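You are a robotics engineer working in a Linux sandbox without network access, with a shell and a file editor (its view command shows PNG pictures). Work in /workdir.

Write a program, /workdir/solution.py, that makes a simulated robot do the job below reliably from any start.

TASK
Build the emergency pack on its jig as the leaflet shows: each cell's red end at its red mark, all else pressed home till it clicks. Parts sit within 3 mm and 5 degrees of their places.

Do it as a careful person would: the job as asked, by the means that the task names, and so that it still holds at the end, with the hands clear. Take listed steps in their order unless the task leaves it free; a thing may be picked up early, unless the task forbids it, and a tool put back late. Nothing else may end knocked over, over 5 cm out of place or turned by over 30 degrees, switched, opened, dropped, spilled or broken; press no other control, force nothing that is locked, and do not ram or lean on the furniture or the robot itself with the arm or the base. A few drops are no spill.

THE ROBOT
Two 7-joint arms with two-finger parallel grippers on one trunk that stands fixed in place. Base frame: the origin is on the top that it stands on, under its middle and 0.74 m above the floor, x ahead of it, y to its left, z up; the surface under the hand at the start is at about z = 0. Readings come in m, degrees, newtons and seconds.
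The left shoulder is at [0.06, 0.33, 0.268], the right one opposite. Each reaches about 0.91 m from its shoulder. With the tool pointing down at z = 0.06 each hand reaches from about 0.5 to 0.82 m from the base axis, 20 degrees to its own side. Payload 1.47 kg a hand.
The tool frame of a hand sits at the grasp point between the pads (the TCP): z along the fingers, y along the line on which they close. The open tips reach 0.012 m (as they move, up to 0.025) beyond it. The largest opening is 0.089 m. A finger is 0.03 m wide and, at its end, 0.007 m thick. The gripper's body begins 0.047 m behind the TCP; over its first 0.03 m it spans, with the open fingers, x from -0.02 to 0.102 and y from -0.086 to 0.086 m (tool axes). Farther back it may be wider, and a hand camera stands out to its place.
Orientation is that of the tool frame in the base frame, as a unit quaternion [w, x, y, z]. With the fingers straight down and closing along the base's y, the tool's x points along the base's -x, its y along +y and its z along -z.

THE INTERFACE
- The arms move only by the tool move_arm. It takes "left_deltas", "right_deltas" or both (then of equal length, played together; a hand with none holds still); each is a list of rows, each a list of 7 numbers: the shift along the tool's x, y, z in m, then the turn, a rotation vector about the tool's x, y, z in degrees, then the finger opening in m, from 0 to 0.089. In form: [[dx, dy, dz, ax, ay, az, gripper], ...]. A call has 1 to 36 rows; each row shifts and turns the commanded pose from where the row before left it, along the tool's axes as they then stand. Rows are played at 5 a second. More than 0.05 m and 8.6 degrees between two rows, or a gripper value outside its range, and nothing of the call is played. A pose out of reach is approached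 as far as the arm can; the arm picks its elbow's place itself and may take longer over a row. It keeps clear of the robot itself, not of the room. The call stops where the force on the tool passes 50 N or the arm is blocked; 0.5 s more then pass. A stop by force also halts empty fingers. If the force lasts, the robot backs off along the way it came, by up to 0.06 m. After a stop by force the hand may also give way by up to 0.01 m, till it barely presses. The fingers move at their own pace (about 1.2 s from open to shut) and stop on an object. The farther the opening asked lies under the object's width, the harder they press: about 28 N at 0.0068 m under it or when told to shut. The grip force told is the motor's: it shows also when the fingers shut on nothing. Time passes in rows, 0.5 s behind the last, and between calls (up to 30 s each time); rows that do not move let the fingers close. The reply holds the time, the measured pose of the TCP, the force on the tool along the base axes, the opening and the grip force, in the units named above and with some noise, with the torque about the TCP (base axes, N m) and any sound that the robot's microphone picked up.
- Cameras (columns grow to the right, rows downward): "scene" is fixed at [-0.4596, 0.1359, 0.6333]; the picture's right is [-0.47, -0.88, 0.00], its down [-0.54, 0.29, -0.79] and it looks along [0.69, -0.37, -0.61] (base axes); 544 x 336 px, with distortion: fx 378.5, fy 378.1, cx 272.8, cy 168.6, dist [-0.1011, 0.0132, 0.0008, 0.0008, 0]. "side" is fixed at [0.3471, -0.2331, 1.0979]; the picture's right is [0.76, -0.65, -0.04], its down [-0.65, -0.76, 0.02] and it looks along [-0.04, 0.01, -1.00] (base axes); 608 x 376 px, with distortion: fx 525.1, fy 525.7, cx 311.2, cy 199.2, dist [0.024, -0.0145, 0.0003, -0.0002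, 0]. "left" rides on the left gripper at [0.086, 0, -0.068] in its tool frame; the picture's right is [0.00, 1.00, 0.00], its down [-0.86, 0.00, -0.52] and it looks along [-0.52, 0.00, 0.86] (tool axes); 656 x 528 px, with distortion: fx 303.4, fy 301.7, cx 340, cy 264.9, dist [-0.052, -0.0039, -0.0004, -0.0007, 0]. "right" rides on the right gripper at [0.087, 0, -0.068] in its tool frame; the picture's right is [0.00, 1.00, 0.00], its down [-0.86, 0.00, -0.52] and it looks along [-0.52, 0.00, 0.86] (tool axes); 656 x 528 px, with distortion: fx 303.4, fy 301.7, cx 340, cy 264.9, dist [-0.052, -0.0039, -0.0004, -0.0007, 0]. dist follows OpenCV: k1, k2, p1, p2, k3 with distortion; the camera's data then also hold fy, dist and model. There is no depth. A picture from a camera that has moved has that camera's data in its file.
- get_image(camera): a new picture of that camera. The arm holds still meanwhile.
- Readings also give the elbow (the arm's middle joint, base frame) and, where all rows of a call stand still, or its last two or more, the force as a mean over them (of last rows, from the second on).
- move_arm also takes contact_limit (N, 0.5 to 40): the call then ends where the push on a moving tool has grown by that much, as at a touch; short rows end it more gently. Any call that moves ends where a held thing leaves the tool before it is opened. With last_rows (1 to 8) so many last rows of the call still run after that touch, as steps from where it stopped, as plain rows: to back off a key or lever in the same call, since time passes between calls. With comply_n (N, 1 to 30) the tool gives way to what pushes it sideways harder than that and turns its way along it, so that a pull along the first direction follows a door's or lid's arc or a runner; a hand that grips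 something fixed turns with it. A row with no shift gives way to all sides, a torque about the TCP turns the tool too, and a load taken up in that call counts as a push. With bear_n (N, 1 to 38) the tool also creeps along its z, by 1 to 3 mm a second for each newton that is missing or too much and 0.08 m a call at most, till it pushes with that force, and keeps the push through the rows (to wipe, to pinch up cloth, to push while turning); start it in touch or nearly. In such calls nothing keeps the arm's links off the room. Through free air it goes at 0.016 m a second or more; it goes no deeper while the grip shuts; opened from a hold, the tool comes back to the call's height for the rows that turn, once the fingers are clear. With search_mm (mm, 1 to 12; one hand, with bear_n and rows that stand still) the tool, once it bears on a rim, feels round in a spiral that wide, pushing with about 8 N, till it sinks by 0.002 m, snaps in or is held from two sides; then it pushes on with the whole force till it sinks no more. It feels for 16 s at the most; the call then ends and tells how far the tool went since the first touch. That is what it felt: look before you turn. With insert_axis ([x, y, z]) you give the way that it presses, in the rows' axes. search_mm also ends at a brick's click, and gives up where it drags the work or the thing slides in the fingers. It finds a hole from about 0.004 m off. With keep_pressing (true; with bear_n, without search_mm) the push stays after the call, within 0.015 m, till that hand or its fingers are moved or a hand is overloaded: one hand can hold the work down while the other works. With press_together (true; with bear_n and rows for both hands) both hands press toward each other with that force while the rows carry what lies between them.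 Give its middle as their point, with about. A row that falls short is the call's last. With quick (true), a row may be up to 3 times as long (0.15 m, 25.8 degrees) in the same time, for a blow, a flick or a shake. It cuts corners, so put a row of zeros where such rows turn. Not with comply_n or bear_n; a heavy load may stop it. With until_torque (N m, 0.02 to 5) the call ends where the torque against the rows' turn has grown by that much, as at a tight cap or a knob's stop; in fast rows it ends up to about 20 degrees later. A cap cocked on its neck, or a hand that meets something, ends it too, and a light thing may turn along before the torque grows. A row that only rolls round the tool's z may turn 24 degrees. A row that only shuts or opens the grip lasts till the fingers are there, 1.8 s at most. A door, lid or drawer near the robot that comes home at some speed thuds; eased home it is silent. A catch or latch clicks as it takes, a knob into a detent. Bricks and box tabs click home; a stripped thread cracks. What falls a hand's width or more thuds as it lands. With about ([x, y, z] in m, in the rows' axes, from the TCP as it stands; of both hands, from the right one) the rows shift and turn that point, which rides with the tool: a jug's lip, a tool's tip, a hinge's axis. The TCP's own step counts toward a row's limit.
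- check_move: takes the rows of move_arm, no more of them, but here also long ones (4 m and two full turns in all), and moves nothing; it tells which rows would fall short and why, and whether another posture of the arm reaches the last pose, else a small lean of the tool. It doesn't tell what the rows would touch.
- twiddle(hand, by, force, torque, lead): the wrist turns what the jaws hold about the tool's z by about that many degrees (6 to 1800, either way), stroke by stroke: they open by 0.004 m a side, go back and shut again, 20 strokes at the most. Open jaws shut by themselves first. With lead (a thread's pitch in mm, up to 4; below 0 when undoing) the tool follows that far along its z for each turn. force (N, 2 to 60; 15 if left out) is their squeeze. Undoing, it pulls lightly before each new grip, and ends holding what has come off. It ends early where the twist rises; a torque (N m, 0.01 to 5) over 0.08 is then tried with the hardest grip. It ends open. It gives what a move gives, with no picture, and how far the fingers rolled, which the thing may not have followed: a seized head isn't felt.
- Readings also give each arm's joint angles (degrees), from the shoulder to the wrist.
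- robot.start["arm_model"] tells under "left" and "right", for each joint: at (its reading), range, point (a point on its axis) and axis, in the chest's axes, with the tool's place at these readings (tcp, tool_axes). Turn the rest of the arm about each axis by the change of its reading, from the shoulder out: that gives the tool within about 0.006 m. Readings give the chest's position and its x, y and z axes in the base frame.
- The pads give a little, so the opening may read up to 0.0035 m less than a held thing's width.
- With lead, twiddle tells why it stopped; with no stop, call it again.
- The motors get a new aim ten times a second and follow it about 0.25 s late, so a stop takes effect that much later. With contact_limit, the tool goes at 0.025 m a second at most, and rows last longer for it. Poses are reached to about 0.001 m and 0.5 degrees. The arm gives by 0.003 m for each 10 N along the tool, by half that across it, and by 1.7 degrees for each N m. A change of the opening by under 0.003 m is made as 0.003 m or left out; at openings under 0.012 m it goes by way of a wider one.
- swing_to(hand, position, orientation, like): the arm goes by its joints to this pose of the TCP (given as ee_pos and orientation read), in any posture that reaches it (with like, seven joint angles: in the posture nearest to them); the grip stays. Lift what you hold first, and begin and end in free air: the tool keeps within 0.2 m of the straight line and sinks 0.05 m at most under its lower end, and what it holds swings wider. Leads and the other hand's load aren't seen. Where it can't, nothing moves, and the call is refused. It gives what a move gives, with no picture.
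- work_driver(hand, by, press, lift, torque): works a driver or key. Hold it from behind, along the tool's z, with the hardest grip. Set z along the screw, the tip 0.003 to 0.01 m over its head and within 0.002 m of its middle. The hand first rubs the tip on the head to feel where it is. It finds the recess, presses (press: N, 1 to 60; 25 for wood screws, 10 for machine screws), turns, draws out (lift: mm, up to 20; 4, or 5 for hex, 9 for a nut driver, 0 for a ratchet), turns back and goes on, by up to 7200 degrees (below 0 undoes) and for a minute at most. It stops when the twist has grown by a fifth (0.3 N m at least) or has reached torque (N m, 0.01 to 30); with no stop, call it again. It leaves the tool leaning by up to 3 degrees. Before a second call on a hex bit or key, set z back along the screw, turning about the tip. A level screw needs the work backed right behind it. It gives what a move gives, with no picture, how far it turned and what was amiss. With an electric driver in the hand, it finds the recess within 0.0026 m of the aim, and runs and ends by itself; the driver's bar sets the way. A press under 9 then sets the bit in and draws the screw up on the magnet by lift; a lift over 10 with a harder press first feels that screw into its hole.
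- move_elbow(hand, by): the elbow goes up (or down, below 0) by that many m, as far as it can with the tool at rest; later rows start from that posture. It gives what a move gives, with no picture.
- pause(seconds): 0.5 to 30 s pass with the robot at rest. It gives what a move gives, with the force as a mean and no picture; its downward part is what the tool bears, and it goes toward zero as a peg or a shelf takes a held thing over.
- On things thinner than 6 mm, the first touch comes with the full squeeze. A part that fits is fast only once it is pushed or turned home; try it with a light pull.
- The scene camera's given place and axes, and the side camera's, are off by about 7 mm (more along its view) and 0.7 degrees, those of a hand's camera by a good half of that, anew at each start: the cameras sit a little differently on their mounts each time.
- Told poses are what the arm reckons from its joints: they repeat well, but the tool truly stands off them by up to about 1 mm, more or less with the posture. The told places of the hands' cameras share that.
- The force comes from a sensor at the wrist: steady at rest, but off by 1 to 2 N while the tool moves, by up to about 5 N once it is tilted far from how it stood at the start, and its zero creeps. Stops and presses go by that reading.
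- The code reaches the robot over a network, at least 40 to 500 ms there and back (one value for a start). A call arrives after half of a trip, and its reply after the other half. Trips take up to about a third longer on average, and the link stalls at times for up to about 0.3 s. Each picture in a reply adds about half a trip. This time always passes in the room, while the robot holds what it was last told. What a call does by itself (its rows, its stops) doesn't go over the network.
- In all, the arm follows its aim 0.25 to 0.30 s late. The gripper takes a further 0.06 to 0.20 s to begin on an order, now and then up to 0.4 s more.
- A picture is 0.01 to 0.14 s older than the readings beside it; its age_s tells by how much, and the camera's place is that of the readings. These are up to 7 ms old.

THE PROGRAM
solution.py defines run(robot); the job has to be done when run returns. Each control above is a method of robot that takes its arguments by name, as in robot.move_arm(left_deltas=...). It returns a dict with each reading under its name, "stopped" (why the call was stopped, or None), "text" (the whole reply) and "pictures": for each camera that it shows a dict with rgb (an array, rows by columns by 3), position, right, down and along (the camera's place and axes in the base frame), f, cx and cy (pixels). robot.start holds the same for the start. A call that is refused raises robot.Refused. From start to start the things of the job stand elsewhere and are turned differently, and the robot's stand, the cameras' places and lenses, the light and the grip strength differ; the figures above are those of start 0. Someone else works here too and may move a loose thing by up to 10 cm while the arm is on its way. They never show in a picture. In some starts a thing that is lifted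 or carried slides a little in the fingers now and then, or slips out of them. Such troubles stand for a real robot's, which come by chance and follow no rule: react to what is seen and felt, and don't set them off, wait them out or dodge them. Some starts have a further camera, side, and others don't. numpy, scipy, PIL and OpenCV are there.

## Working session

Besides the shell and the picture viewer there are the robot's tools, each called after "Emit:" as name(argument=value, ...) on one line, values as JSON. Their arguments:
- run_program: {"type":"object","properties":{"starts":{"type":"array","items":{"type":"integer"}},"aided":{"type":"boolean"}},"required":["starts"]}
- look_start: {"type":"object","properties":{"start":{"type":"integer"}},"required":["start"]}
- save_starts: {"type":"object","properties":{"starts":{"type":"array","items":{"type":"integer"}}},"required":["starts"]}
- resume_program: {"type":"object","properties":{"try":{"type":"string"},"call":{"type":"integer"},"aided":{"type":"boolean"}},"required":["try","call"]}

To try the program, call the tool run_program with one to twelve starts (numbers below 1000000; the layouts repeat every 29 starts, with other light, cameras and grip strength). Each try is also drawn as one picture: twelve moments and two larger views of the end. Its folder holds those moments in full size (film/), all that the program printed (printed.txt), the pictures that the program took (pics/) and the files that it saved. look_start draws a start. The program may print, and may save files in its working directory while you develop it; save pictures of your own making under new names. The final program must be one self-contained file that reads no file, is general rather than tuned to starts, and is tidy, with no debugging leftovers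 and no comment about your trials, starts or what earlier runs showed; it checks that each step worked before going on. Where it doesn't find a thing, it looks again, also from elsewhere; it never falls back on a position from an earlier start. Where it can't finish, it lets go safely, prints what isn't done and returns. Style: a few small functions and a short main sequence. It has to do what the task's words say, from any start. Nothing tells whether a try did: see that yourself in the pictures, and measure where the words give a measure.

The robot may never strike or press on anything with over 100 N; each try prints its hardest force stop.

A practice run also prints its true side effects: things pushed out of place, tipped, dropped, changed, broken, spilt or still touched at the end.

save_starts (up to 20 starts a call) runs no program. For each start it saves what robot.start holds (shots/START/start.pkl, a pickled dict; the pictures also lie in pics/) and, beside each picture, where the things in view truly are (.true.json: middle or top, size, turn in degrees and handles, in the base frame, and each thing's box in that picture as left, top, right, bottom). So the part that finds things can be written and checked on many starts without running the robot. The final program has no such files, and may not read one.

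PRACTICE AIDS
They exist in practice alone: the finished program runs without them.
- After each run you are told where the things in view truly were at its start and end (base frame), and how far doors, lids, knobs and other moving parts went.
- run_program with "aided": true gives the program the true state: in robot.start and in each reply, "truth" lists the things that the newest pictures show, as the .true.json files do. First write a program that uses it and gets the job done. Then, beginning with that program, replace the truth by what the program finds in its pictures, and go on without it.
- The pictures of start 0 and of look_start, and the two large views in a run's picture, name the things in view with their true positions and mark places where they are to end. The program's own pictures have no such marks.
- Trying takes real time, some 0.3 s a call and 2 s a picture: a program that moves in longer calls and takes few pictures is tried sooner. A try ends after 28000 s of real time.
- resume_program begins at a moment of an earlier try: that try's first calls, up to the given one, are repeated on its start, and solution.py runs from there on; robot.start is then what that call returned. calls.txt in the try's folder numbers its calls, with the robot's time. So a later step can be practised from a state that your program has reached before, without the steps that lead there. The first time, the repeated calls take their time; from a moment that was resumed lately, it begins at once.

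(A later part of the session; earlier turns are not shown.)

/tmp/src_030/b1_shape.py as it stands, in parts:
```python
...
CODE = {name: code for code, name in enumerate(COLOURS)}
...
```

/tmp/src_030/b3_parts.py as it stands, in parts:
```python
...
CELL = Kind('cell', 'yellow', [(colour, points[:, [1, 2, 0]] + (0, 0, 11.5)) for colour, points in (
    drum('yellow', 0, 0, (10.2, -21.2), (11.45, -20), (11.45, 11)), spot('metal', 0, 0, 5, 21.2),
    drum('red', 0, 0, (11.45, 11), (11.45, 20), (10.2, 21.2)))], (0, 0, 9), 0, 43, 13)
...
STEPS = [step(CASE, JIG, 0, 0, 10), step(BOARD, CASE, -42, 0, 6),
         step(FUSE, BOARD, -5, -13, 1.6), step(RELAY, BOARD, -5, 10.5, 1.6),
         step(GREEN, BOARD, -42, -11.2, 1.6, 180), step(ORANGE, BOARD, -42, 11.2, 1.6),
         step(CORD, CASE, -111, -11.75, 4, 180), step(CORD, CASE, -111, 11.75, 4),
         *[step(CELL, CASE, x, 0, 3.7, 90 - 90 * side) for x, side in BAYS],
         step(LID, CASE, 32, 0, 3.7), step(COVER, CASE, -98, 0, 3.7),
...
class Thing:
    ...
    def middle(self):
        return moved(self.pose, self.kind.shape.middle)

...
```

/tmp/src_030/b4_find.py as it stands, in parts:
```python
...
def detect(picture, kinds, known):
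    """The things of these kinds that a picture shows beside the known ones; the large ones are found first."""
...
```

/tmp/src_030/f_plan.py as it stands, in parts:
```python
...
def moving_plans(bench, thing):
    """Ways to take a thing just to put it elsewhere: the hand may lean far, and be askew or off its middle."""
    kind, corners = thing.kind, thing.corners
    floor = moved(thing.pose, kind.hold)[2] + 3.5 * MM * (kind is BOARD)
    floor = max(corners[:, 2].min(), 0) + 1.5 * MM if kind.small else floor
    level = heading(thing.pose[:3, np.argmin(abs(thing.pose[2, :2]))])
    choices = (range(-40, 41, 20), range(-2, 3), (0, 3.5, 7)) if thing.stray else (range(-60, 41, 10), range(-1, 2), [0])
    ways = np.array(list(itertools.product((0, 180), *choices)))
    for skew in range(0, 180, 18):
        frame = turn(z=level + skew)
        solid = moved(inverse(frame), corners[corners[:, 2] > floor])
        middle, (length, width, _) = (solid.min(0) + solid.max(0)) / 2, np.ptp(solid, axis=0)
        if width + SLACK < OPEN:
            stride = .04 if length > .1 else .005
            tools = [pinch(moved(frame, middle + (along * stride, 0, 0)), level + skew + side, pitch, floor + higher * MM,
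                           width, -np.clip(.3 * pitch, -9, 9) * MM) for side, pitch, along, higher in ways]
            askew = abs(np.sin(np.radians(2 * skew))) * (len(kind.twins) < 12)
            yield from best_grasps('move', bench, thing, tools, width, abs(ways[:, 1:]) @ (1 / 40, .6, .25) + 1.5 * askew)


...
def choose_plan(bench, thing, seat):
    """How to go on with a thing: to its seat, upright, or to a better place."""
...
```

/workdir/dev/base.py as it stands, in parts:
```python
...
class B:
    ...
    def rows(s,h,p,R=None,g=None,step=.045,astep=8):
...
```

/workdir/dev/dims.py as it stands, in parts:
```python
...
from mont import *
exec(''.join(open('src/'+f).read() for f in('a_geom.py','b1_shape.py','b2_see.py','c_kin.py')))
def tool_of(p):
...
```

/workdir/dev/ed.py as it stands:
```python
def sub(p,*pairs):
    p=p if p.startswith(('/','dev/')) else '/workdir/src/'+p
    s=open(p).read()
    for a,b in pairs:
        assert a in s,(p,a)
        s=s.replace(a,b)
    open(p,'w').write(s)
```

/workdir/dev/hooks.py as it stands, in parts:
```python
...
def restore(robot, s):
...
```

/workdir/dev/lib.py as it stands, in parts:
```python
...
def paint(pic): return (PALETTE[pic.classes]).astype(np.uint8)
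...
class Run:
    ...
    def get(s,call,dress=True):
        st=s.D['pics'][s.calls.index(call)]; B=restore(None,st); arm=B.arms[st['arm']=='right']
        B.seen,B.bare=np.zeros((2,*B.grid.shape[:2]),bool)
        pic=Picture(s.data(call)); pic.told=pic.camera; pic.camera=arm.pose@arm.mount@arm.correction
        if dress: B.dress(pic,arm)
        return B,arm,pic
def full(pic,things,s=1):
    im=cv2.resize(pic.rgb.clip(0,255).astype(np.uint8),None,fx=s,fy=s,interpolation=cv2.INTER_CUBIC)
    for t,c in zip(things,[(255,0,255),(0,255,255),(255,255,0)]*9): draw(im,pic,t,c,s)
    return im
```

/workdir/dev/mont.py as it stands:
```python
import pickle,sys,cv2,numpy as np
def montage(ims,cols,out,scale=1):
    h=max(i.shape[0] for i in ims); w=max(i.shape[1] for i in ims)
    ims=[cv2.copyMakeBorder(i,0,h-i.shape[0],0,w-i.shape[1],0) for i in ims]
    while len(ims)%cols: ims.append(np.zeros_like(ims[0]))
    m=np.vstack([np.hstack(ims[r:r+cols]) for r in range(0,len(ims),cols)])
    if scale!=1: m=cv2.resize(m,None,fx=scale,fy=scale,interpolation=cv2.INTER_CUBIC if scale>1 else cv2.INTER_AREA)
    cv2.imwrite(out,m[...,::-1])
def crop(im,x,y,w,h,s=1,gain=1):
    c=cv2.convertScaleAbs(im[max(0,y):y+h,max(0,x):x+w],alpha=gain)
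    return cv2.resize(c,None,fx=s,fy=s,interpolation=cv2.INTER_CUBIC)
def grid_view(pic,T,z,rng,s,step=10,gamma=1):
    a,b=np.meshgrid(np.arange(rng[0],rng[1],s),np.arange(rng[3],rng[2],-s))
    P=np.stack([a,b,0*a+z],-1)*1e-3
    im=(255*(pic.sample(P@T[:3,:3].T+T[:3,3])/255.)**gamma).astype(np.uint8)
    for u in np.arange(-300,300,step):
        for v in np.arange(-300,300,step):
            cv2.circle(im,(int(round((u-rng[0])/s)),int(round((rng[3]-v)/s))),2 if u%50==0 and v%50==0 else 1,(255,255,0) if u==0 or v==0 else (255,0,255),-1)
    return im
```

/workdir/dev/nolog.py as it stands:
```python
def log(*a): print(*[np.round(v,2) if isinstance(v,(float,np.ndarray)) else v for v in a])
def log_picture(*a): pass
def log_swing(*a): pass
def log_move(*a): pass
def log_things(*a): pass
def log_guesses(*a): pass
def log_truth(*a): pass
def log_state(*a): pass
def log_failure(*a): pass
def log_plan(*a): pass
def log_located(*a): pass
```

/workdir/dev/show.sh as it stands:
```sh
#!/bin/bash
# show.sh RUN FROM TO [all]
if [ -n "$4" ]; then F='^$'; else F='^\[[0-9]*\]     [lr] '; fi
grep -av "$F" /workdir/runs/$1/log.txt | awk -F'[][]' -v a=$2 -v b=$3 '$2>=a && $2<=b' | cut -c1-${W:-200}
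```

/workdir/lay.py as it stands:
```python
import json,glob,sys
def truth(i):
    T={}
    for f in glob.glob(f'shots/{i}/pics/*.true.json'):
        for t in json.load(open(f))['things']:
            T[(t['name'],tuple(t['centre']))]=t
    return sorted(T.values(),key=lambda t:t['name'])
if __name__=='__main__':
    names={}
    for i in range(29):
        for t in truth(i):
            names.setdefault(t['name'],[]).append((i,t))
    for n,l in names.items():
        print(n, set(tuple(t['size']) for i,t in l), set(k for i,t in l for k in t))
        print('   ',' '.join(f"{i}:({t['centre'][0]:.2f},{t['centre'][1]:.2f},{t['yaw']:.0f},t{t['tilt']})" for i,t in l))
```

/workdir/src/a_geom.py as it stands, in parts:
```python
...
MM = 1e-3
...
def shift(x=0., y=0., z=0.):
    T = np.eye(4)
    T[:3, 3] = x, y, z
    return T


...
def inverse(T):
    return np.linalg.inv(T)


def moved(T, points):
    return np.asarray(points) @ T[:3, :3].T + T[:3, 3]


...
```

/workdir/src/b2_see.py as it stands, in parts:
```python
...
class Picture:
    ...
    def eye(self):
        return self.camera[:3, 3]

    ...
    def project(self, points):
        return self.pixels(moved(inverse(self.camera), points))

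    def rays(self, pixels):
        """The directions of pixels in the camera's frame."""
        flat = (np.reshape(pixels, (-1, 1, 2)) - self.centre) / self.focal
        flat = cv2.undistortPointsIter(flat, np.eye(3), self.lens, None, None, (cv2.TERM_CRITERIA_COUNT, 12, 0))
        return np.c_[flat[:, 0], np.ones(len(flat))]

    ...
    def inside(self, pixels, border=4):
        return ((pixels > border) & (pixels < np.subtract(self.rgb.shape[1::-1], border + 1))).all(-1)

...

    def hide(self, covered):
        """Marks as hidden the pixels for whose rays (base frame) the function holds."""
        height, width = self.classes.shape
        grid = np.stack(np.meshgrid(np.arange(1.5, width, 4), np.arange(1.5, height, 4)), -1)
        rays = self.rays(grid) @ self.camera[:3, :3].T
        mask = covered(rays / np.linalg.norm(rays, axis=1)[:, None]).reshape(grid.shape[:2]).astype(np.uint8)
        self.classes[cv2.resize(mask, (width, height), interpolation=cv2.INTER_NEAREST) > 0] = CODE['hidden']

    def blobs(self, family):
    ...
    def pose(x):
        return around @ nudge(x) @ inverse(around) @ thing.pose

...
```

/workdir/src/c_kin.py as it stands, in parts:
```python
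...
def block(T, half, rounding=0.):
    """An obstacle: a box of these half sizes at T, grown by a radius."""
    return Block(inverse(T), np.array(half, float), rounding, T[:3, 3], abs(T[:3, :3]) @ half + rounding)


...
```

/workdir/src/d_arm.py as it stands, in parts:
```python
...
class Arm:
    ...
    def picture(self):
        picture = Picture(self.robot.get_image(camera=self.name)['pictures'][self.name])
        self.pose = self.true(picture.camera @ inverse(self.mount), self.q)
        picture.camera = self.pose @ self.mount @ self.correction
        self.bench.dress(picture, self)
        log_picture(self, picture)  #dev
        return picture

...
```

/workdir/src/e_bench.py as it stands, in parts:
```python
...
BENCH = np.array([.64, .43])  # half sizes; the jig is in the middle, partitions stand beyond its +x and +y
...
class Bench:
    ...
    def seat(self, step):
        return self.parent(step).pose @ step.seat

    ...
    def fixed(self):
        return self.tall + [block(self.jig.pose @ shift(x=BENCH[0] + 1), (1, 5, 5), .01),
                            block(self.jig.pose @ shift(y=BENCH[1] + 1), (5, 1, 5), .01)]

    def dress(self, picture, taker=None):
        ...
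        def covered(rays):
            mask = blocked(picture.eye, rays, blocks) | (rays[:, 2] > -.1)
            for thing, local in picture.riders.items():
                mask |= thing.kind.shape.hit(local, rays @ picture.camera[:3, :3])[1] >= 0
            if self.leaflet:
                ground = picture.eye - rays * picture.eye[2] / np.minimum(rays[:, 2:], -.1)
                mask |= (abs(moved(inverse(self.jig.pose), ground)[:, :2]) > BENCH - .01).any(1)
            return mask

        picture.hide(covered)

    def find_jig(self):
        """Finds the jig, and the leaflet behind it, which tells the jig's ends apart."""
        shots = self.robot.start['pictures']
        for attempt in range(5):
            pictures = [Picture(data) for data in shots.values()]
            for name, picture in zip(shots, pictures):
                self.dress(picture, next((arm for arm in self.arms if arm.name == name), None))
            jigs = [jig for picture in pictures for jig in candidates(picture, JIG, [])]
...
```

```bash
cd /workdir; W=260 dev/show.sh 031_start24 609 640 all | head -60; cat dev/hooks.py | head -120
```

```text
[609] sits [-0.4   0.09 -0.24 -0.07 -0.28 -0.12] [ 0.36 -0.23  0.36  0.28  0.06 -0.09] 0.81 [0.1]
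[609] truth yellow cell [-0.09 -0.15  0.8 ] yaw 141.0 141.37 tilt 39
[609] STATE 10 cell t 978.3 cpu 68.63
[610]     r 2 [ -0.06   0.06 -18.16] {'contact_limit': 15} z 99.61 e [ 1.2 -0.7  1.3] F [ 0.5  0.9 -0.5] w 52.8 0.1 
[611]     r 1 [0. 0. 0.]  z 99.51 e [ 1.2 -0.7  1.4] F [ 0.4  0.9 -0.7] w 88.8 0.1 
[613] things cell(549,-448,0.87)
[613] plan cell seat right 0.0 at [ 548.57 -448.37   14.95] pitch -0.0 
[615]     r 1 [0. 0. 0.]  z 96.52 e [-0.4 -0.2  0.7] F [ 0.5  1.  -0.6] w 54.8 0.0 
[617] over cell [0.37 0.18] 0.75 [0.98]
[618]     r 1 [-0.34 -0.11 11.92]  z 59.92 e [ 0.1 -0.2  0.1] F [ 0.6  1.2 -0.6] w 54.8 0.0 
[618] truth yellow cell [0.79 0.27 0.05] yaw -39.0 -38.58 tilt 9
[619]     r 7 [ 0.  0. 24.] {'contact_limit': 6} z 36.33 e [-0.2 -0.3 -0.3] F [ 0.5  1.2 -0.7] w 54.8 0.0 
[620]     r 1 [0. 0. 0.]  z 36.23 e [-0.1 -0.3 -0.2] F [ 0.4  1.3 -0.3] w 42.8 26.9 
[621]     r 3 [ -0.  -0. -36.]  z 72.12 e [-0.  -0.1 -0.1] F [ 0.6  1.2 -0.7] w 42.8 1.2 
[621] FAILURE 5 the cell slipped out of the fingers
[622]     r 2 [ -0.    -0.   -27.88] {'contact_limit': 15} z 73.22 e [ 0.2 -0.4 26.7] F [ 0.3  1.2 -0.8] w 22.8 1.1 stopped in row 1 (right hand): the held thing left the tool; the commanded pose is now the measured one
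[623]     r 1 [0. 0. 0.]  z 73.12 e [ 0.  -0.   0.1] F [ 0.3  1.4 -1. ] w 88.8 0.1 
[629]   stray 0 [ 457.88 -235.19   25.2 ] [-0.  0. -0.] -0.45 0.0
[629]   stray 1 [ 457.08 -235.54   30.82] [-0.21 -0.03 -0.09] -0.44 0.11
[629]   stray 2 [ 456.7  -235.63   37.29] [ 0.03  0.04 -0.18] -0.38 0.14
[629]   stray 3 [ 450.79 -233.19   30.69] [-55.    65.22  17.34] -0.21 0.15
[629]   stray 4 [ 449.37 -226.45   53.53] [-10.95 -18.61  11.8 ] -0.24 0.18
[629]   stray 5 [ 464.61 -229.85   34.6 ] [-25.72 -19.71  41.82] -0.23 0.04
[629] located None
[629] things lid(631,-326,0.68)
[629] things 
[629] things lid(631,-325,0.70)
[631] things 
[633] things 
[635] things lens(713,-266,0.98)
[637] things 
[640] things 


# ---------------------------------------------------------------- dev hooks
import pickle, time, base64, zlib, traceback
np.set_printoptions(suppress=True, linewidth=200)
DEV = dict(calls=0, pics=[], states={}, truth=None, t=0., resume=None, stop=99)
ALL = {k.name: k for k in (*KINDS, JIG, LEAFLET)}


LOG = open('log.txt', 'w', buffering=1)


def log(*a):
    print(f"[{DEV['calls']}]", *[np.round(v, 2) if isinstance(v, (float, np.ndarray, np.floating)) else v for v in a], file=LOG)


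def pack(t):
    return t and (t.kind.name, t.pose.copy(), t.distance, t.score, t.sure, t.stray)


def unpack(p):
    if p is None:
        return None
    t = Thing(ALL[p[0]], *p[1:4]); t.sure = p[4]; t.stray = len(p) > 5 and p[5]
    return t


def dump(bench, grids=True):
    return dict(jig=pack(bench.jig), leaflet=pack(bench.leaflet), loose=[pack(t) for t in bench.loose], seated=[pack(t) for t in bench.seated],
                seen=bench.seen.copy() if grids else None, bare=bench.bare.copy() if grids else None, failures=bench.failures, clicked=bench.clicked,
                arms=[dict({k: getattr(a, k) for k in ('opening', 'held', 'rest', 'correction', 'errors', 'mount', 'q', 'pose', 'aim', 'width', 'chain_data', 'holding')}, trail=a.trail[-12:], refused=list(a.refused), load=pack(a.load)) for a in bench.arms])


def restore(robot, s):
    bench = object.__new__(globals().get('_Bench', Bench))
    bench.robot, bench.arms = robot, []
    for name, d in zip(('left', 'right'), s['arms']):
        a = Arm.__new__(Arm); a.__dict__.update(d); a.robot, a.name, a.bench, a.load = robot, name, bench, unpack(d['load'])
        a.aim = d.get('aim', a.pose); a.errors = d.get('errors', np.zeros(7)); a.trail = list(d.get('trail', [])); a.refused = list(d.get('refused', [])); a.holding = d.get('holding', a.width); a.squeeze = 28; a.chain = Chain(*a.chain_data); bench.arms.append(a)
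    bench.stand = stand_blocks([arm.chain.foot for arm in bench.arms])
    bench.grid = np.stack(np.meshgrid(*[np.arange(SQUARE / 2 - half, half, SQUARE) for half in BENCH], [0]), -1)[:, :, 0]
    bench.jig, bench.leaflet, bench.failures, bench.seen, bench.bare = unpack(s['jig']), unpack(s['leaflet']), s['failures'], s['seen'], s['bare']
    bench.doubts, bench.clicked = [], s.get('clicked', False)
    bench.loose, bench.seated = [unpack(p) for p in s['loose']], [unpack(p) for p in s['seated']]
    return bench


def log_picture(arm, picture):
    DEV['pics'].append(dict(dump(arm.bench, False), call=DEV['calls'], arm=arm.name))


def log_swing(arm, q, reply):
    if reply['stopped'] or abs(arm.q - q).max() > .3:
        log('SWING', arm.name, np.degrees(arm.q - q), reply["stopped"])


def notes(reply):
    skip = ('time_s', 'left_', 'right_', 'chest', 'truth', 'left joints', 'right joints', 'stops so far')
    return ' | '.join(l for l in reply['text'].split('\n') if l.strip() and not l.startswith(skip)).replace('the force on the tool changed by as much as was asked; the commanded pose now lies on the row\'s line, as far along as the tool got', 'touch')[:420]


def log_move(arm, rows, options, reply):
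    extra = notes(reply)
    log('   ', arm.name[0], len(rows), np.sum(rows, 0)[:3] * 1e3, {k: v for k, v in options.items() if k not in ('insert_axis', 'comply_n')} or '', 'z', arm.pose[2, 3] * 1e3, 'e', ((inverse(arm.aim) @ arm.pose)[:3, 3] * 1e3).round(1),
        'F', arm.force, 'w', arm.width * 1e3, reply[arm.name + '_grasp_force'], extra)


def log_things(bench):
    log('things', ' '.join(f"{t.kind.name[:4]}({t.middle[0]*1e3:.0f},{t.middle[1]*1e3:.0f},{t.score:.2f})" for t in bench.loose if not getattr(t, 'told', 0)))
    for t in bench.loose:
        t.told = 1


def log_guesses(guesses):
    log('guess', ' '.join(f"{t.kind.name[:4]}:{t.score:.2f}/{t.pose[2,2]:.0f}/{heading(t.pose[:,2]):.0f}" for t in guesses[:4]))


def log_truth(bench, thing):
    truth = DEV['truth']
    truth = truth.get('things') if isinstance(truth, dict) else truth
    if truth:
        t = min(truth, key=lambda t: np.linalg.norm(np.subtract(t['centre'], thing.middle)))
        log('truth', t['name'], (np.subtract(t['centre'], thing.middle)) * 1e3, 'yaw', t['yaw'], heading(thing.pose[:, 0]), 'tilt', t.get('tilt'))


def log_located(thing, seat):
    log('located', *([thing.kind.name, thing.middle * 1e3, 'from seat', (inverse(seat) @ thing.pose)[:3, 3] * 1e3, rotation_vector(inverse(seat) @ thing.pose), thing.score, thing.sure] if thing else [None]))
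    if thing:
        log_truth(None, thing)


def log_plan(bench, thing, plan):
    log('plan', thing.kind.name, plan.purpose, plan.arm.name, plan.cost, 'at', thing.middle * 1e3, 'pitch', np.degrees(np.arcsin((plan.pose @ plan.grasp)[2, 0])), '' if plan.goal is None else plan.goal[:3, 3] * 1e3)


def log_failure(bench, trouble):
    DEV['fails'] = DEV.get('fails', 0) + 1
    DEV['states'][DEV['calls']] = dump(bench)
    log('FAILURE', DEV['fails'], trouble)
    if DEV['fails'] >= DEV.get('maxfail', 99):
        raise SystemExit


def log_state(bench):
    DEV['states'][DEV['calls']] = dump(bench)
    log('STATE', len(bench.seated), STEPS[len(bench.seated)][0].name, 't', DEV['t'], 'cpu', time.process_time())
    if len(bench.seated) >= DEV['stop']:
        raise SystemExit


class Counted:
    def __init__(self, robot):
        self.robot = robot

    def __getattr__(self, name):
        f = getattr(self.robot, name)
        if name in ('start', 'Refused'):
            return f

        def call(**k):
```

```bash
cd /workdir; ls -d runs/0* | wc -l; grep -a -h "slipped" runs/0*/printed.txt | sort | uniq -c; grep -a -c slipped runs/0*/printed.txt | sed 's/runs.//; s/.printed.txt//' | tr '\n' ' '; echo; for f in $(grep -a -l "cell slipped" runs/0*/log.txt); do echo $f; grep -a -E "plan cell|cell slipped|STATE (8|9|10|11) |located cell" $f | cut -c1-140; done; ./r <<'E'
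from lib import *
R=Run(31,24); B,arm,pic=R.get(617); print(moved(inverse(B.jig.pose),[.817,-.638,0]), moved(inverse(B.jig.pose),[.549,-.448,0]))
P=np.array([.817,-.638,.011]); rows=[]
for c in R.calls:
    if not 620<c<930: continue
    B,arm,pic=R.get(c,False)
    px=pic.project(P)
    if pic.inside(px,10) and moved(inverse(pic.camera),P)[2]>0: rows.append((round(np.linalg.norm(pic.eye-P),2),c))
print(rows); first=rows[0]; rows.sort(); ims=[]
for d,c in [first]+rows[:2]:
    B,arm,pic=R.get(c); im=full(pic,[]); px=pic.project(P).astype(int); cv2.circle(im,tuple(map(int,px)),25,(255,0,255),1); ims+=[im,paint(pic)]
montage([cv2.resize(i,None,fx=.75,fy=.75) for i in ims[::2]+ims[1::2]],3,'/workdir/view/a.png')
E
```

```text
29
      2 Trying again: the board slipped out of the fingers.
      1 Trying again: the button slipped out of the fingers.
      2 Trying again: the case slipped out of the fingers.
      6 Trying again: the cell slipped out of the fingers.
      3 Trying again: the cord grip slipped out of the fingers.
      3 Trying again: the fuse slipped out of the fingers.
      2 Trying again: the lens slipped out of the fingers.
      5 Trying again: the orange terminal slipped out of the fingers.
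024_start0:0 024_start12:0 024_start14:0 024_start2:2 024_start6:3 024_start9:2 025_start25:1 026_start1:0 026_start21:0 027_start10:2 027_start11:0 027_start22:0 027_start28:0 027_start5:0 027_start8:0 028_start10:0 029_start11:0 030_start13:0 030_start16:0 030_start17:1 030_start18:2 030_start3:0 030_start7:4 031_start19:0 031_start20:2 031_start24:3 031_start26:2 031_start27:0 031_start47:0 
runs/024_start6/log.txt
[574] STATE 8 cell t 1129.3 cpu 95.13
[578] plan cell seat left 0.01 at [ 244.6  -263.14   14.95] pitch -15.0 
[606] STATE 9 cell t 1187.4 cpu 96.36
[610] plan cell seat left 0.15 at [ 239.01 -167.2    14.95] pitch -0.0 
[618] FAILURE 3 the cell slipped out of the fingers
[622] plan cell seat left 0.64 at [ 240.75 -168.1    14.95] pitch 15.0 
[630] FAILURE 4 the cell slipped out of the fingers
[634] plan cell seat left 0.33 at [ 231.47 -171.97   14.95] pitch -0.0 
[654] STATE 10 cell t 1267.8 cpu 98.49
[658] plan cell seat left 0.0 at [ 239.81 -215.89   14.95] pitch 15.0 
[678] STATE 11 lid t 1311.6 cpu 99.49
runs/030_start18/log.txt
[525] STATE 8 cell t 944.8 cpu 44.29
[528] plan cell move right 0.63 at [ 248.76 -372.24   14.95] pitch -40.0 [238.26 -96.68  -0.05]
[544] plan cell seat right 0.0 at [236.95 -95.49  11.45] pitch -0.0 
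[565] STATE 9 cell t 1010.9 cpu 48.17
[570] plan cell seat right 0.85 at [ 247.64 -420.28   14.95] pitch -15.0 
[578] FAILURE 2 the cell slipped out of the fingers
[588] plan cell seat right 1.22 at [ 242.2  -471.65   14.95] pitch -15.0 
[611] STATE 10 cell t 1085.8 cpu 53.45
[615] plan cell move right 0.77 at [ 322.93 -486.88   11.45] pitch -0.0 [ 248.09 -106.85   -0.05]
[634] plan cell seat right 0.0 at [ 248.37 -107.28   11.45] pitch -0.0 
[655] STATE 11 lid t 1158.8 cpu 56.86
runs/031_start24/log.txt
[560] STATE 8 cell t 907.8 cpu 66.21
[564] plan cell seat right 1.23 at [ 473.14 -388.53   14.95] pitch -0.0 
[584] STATE 9 cell t 942.3 cpu 67.45
[588] plan cell seat right 3.5 at [ 510.67 -418.36   14.95] pitch -30.0 
[609] STATE 10 cell t 978.3 cpu 68.63
[613] plan cell seat right 0.0 at [ 548.57 -448.37   14.95] pitch -0.0 
[621] FAILURE 5 the cell slipped out of the fingers
runs/031_start26/log.txt
[442] STATE 8 cell t 704.4 cpu 33.03
[445] plan cell move left 0.63 at [ 247.55 -188.62   14.95] pitch -0.0 [225.77  93.86  -0.05]
[462] plan cell seat left 0.03 at [225.01  93.26  11.45] pitch -0.0 
[483] STATE 9 cell t 770.8 cpu 36.77
[487] plan cell move left 0.49 at [ 244.76 -140.61   14.95] pitch -0.0 [218.28  53.3   -0.05]
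[504] plan cell seat left 0.0 at [217.51  55.93  11.45] pitch -0.0 
[533] STATE 10 cell t 856.1 cpu 40.32
[536] plan cell seat left 0.0 at [ 250.67 -236.36   14.95] pitch -0.0 
[545] FAILURE 1 the cell slipped out of the fingers
[553] located cell [ 329.69 -107.71   10.48] from seat [ 79.92 -24.04 -14.72] [ -0.25   0.03 -12.55] 1.16 False
[559] located cell [ 329.48 -107.56   10.84] from seat [ 79.77 -24.19 -14.36] [  0.02  -0.   -12.52] 0.86 False
[559] plan cell move left 1.41 at [ 329.48 -107.56   10.84] pitch -20.0 [218.28  53.29  -0.04]
[568] FAILURE 2 the cell slipped out of the fingers
[576] located cell [260.26 -20.41  10.59] from seat [-11.57 -87.84 -14.61] [ -0.27   0.03 -12.68] 1.18 False
[578] plan cell seat left 0.58 at [259.72 -20.32  11.45] pitch -0.0 
[605] STATE 11 lid t 971.9 cpu 50.61
[ 0.63475231 -0.09048601  0.        ] [ 0.30677638 -0.10934837  0.        ]
[(np.float64(0.45), 629), (np.float64(0.48), 631), (np.float64(0.45), 633), (np.float64(0.57), 635), (np.float64(0.53), 645), (np.float64(0.3), 660), (np.float64(0.16), 663), (np.float64(0.76), 691), (np.float64(0.48), 693), (np.float64(0.63), 695), (np.float64(0.31), 758), (np.float64(0.76), 766), (np.float64(0.38), 807), (np.float64(0.35), 827), (np.float64(1.06), 836), (np.float64(0.61), 842), (np.float64(0.43), 856), (np.float64(1.41), 865), (np.float64(0.72), 874), (np.float64(0.41), 903), (np.float64(1.07), 919)]
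```

View /workdir/view/a.png

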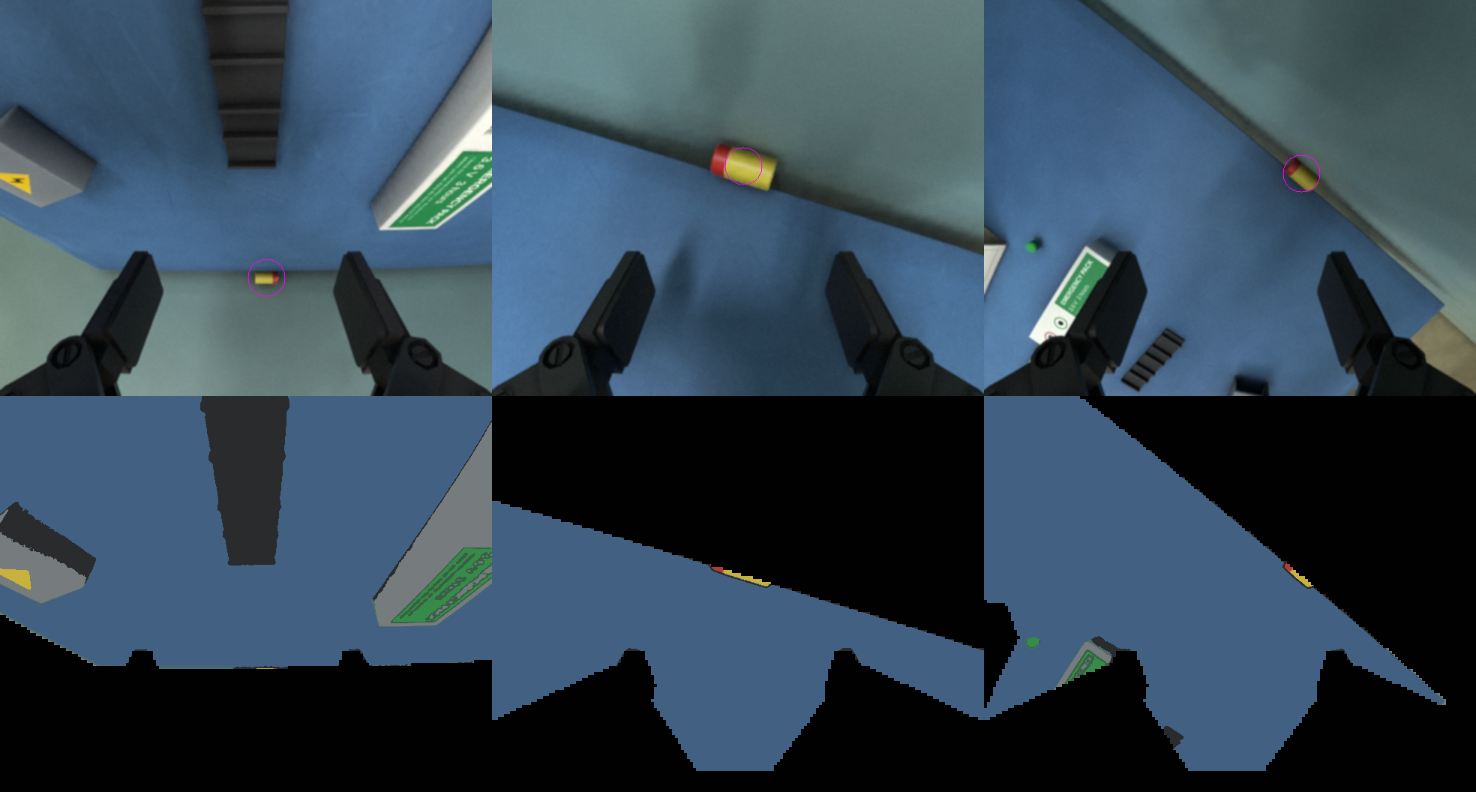

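```bash
cd /workdir; ./r <<'E'
from lib import *
R=Run(31,24); ims=[]
for c in (660,663,629,758):
    B,arm,pic=R.get(c); im=cv2.resize((255*(pic.rgb.clip(0,255)/255)**.6).astype(np.uint8),None,fx=3,fy=3,interpolation=cv2.INTER_CUBIC)
    for x,col in ((.64,(255,0,255)),(.65,(0,255,255)),(.66,(255,255,0))):
        for y in np.arange(-.4,.4,.01):
            p=pic.project(moved(B.jig.pose,(x,y,0))); cv2.circle(im,tuple(int(v) for v in (p+.5)*3-.5),1,col,-1)
    p=(pic.project(np.array([.817,-.638,.011]))*3).astype(int); ims.append(im[max(0,p[1]-200):p[1]+200,max(0,p[0]-300):p[0]+300])
montage(ims,2,'/workdir/view/a.png')
E
```

```text
(no output)
```

View /workdir/view/a.png

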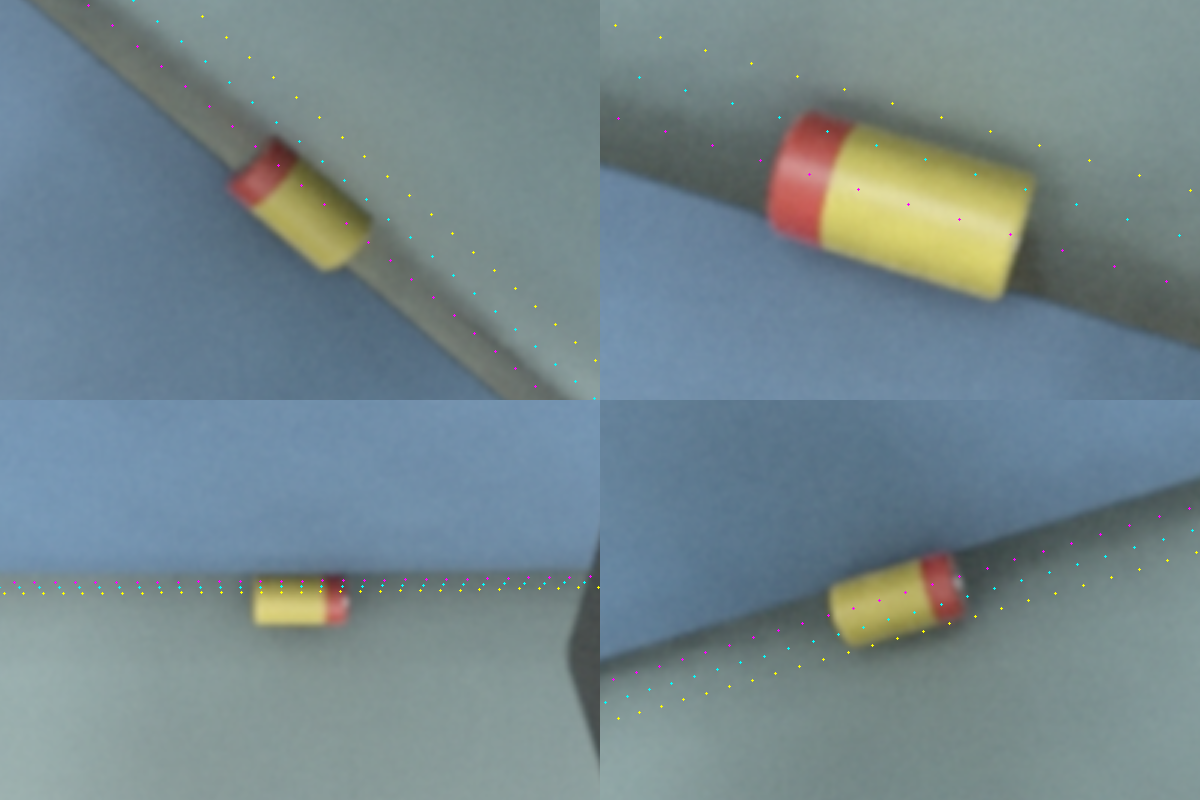

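```bash
cd /workdir; ./r <<'E'
from ed import *
sub('e_bench.py',('''        return self.tall + [block(self.jig.pose @ shift(x=BENCH[0] + 1), (1, 5, 5), .01),
                            block(self.jig.pose @ shift(y=BENCH[1] + 1), (5, 1, 5), .01)]
''','''        """The tall things and the partitions; only the fingers may come close to those, down at the bench."""
        return self.tall + [block(self.jig.pose @ shift(*side * (BENCH + 2 + out), low + 2), (2, 2, 2))
                            for side in np.eye(2) for out, low in ((.005, -1), (-.01, .08))]
'''),
('''            if self.leaflet:
                ground = picture.eye - rays * picture.eye[2] / np.minimum(rays[:, 2:], -.1)
                mask |= (abs(moved(inverse(self.jig.pose), ground)[:, :2]) > BENCH - .01).any(1)
            return mask

        picture.hide(covered)
''','''            return mask

        def beyond(rays, height, margin):
            points = picture.eye + rays * (height - picture.eye[2]) / np.minimum(rays[:, 2:], -.1)
            return (abs(moved(inverse(self.jig.pose), points)[:, :2]) > BENCH + margin).any(1)

        picture.hide(covered)
        if self.leaflet:
            picture.hide(lambda rays: beyond(rays, .025, .01))
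            picture.hide(lambda rays: beyond(rays, 0, -.01), CELL.shape.colours)
'''))
sub('b2_see.py',('''    def hide(self, covered):
        """Marks as hidden the pixels for whose rays (base frame) the function holds."""
''','''    def hide(self, covered, spared=()):
        """Marks as hidden the pixels for whose rays (base frame) the function holds, but for some colours."""
'''),
('''        self.classes[cv2.resize(mask, (width, height), interpolation=cv2.INTER_NEAREST) > 0] = CODE['hidden']
''','''        mask = cv2.resize(mask, (width, height), interpolation=cv2.INTER_NEAREST) > np.isin(self.classes, spared)
        self.classes[mask] = CODE['hidden']
'''))
E
./r <<'E'
from lib import *
R=Run(31,24); ims=[]
for c in (629,631,633,660,758,663):
    t=time.time(); B,arm,pic=R.get(c); t=time.time()-t; T=detect(pic,[CELL],[B.jig,*B.seated])
    print(c,round(t,2),[(t.kind.name,t.middle.round(3),round(t.score,2),round(t.merit,2)) for t in T])
B=restore(None,R.D['states'][721]); B.failures=1; th=T[0]; B.loose.append(th)
for p in sorted(moving_plans(B,th),key=lambda p:p.cost): print(p.arm.name,round(p.cost,2),round(p.width,3),np.degrees(np.arcsin((p.pose@p.grasp)[2,0])).round(), moved(inverse(p.pose@p.grasp),th.middle).round(4))
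p=choose_plan(B,th,B.seat(STEPS[10])); print(p.purpose,p.cost)
E
```

```text
629 0.14 [('cell', array([ 0.809, -0.634,  0.011]), np.float64(0.7), np.float64(0.54))]
631 0.14 []
633 0.14 [('cell', array([ 0.813, -0.631,  0.015]), np.float64(0.66), np.float64(0.51))]
660 0.14 [('cell', array([ 0.817, -0.636,  0.015]), np.float64(0.72), np.float64(0.71))]
758 0.13 [('cell', array([ 0.814, -0.635,  0.015]), np.float64(0.7), np.float64(0.68))]
663 0.14 [('cell', array([ 0.816, -0.638,  0.011]), np.float64(0.71), np.float64(0.84))]Traceback (most recent call last):
  File "/tmp/t_6313.py", line 8, in <module>
    p=choose_plan(B,th,B.seat(STEPS[10])); print(p.purpose,p.cost)
  File "/workdir/src/f_plan.py", line 127, in choose_plan
    raise Trouble(f'no way was found to take the {thing.kind.name}')
lib.Trouble: no way was found to take the cell
```

```bash
cd /workdir; ./r <<'E'
from ed import *
sub('f_plan.py',('''+ 1.5 * MM if kind.small else floor
''','''+ 1.5 * MM if kind.small or kind is CELL else floor
'''),
('''    choices = (range(-40, 41, 20), range(-2, 3), (0, 3.5, 7)) if thing.stray else (range(-60, 41, 10), range(-1, 2), [0])
    ways = np.array(list(itertools.product((0, 180), *choices)))
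''','''    pitches, heights = (range(-60, 41, 20), (0, 3.5, 7)) if thing.stray else (range(-60, 41, 10), [0])
    offsets = range(-2, 3) if thing.stray or kind is CELL else range(-1, 2)
    ways = np.array(list(itertools.product((0, 180), pitches, offsets, heights)))
'''),
('''if length > .1 else .005
''','''if length > .1 else .005 if kind.small else .0065
'''))
E
./r <<'E'
from lib import *
R=Run(31,24); ims=[]
B,arm,pic=R.get(663);T=detect(pic,[CELL],[B.jig,*B.seated])
B=restore(None,R.D['states'][721]); B.failures=1; th=T[0]; B.loose.append(th); print(moved(inverse(B.jig.pose),th.middle))
for p in sorted(moving_plans(B,th),key=lambda p:p.cost): print(p.arm.name,round(p.cost,2),round(p.width,3),np.degrees(np.arcsin((p.pose@p.grasp)[2,0])).round(), moved(inverse(p.pose@p.grasp),th.middle).round(4))
p=choose_plan(B,th,B.seat(STEPS[10])); print(p.purpose,p.cost)
E
cat runs/031_start20/printed.txt;  grep -a -E 'STATE|FAILURE|SWING' runs/031_start20/log.txt | cut -c1-150 | head -40
```

```text
[ 0.63416421 -0.09104625  0.01145   ]
right 4.18 0.042 60.0 [-0.0001  0.      0.0283]
move 2.6425344775520596
Trying again: the cord grip did not go into its seat.
Trying again: the cord grip did not go into its seat.
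Trying again: the cord grip did not go into its seat.
Trying again: the cord grip slipped out of the fingers.
Trying again: the cord grip did not go into its seat.
Trying again: the cord grip slipped out of the fingers.
The pack is built.
calls 904 t 1565.5 cpu 62
[42] STATE 0 case t 71.9 cpu 8.57
[65] STATE 1 board t 107.9 cpu 9.93
[95] STATE 2 fuse t 158.5 cpu 11.48
[141] STATE 3 relay t 230.2 cpu 14.96
[171] STATE 4 green terminal t 277.8 cpu 16.31
[221] STATE 5 orange terminal t 357.5 cpu 20.0
[271] STATE 6 cord grip t 434.6 cpu 23.18
[362] FAILURE 1 the cord grip did not go into its seat
[415] FAILURE 2 the cord grip did not go into its seat
[469] FAILURE 3 the cord grip did not go into its seat
[505] FAILURE 4 the cord grip slipped out of the fingers
[569] STATE 7 cord grip t 1024.4 cpu 44.1
[638] FAILURE 5 the cord grip did not go into its seat
[640] SWING right [-0.67  0.24  0.8  -0.21 -0.67  0.04  0.38] stopped (right hand): the held thing left the tool; the commanded pose is now the measur
[640] FAILURE 6 the cord grip slipped out of the fingers
[706] STATE 8 cell t 1274.3 cpu 51.69
[729] STATE 9 cell t 1307.9 cpu 52.92
[754] STATE 10 cell t 1344.2 cpu 54.11
[796] STATE 11 lid t 1404.8 cpu 56.89
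[822] STATE 12 cover t 1441.0 cpu 58.32
[846] STATE 13 lens t 1477.2 cpu 59.27
[872] STATE 14 button t 1514.7 cpu 60.61
```

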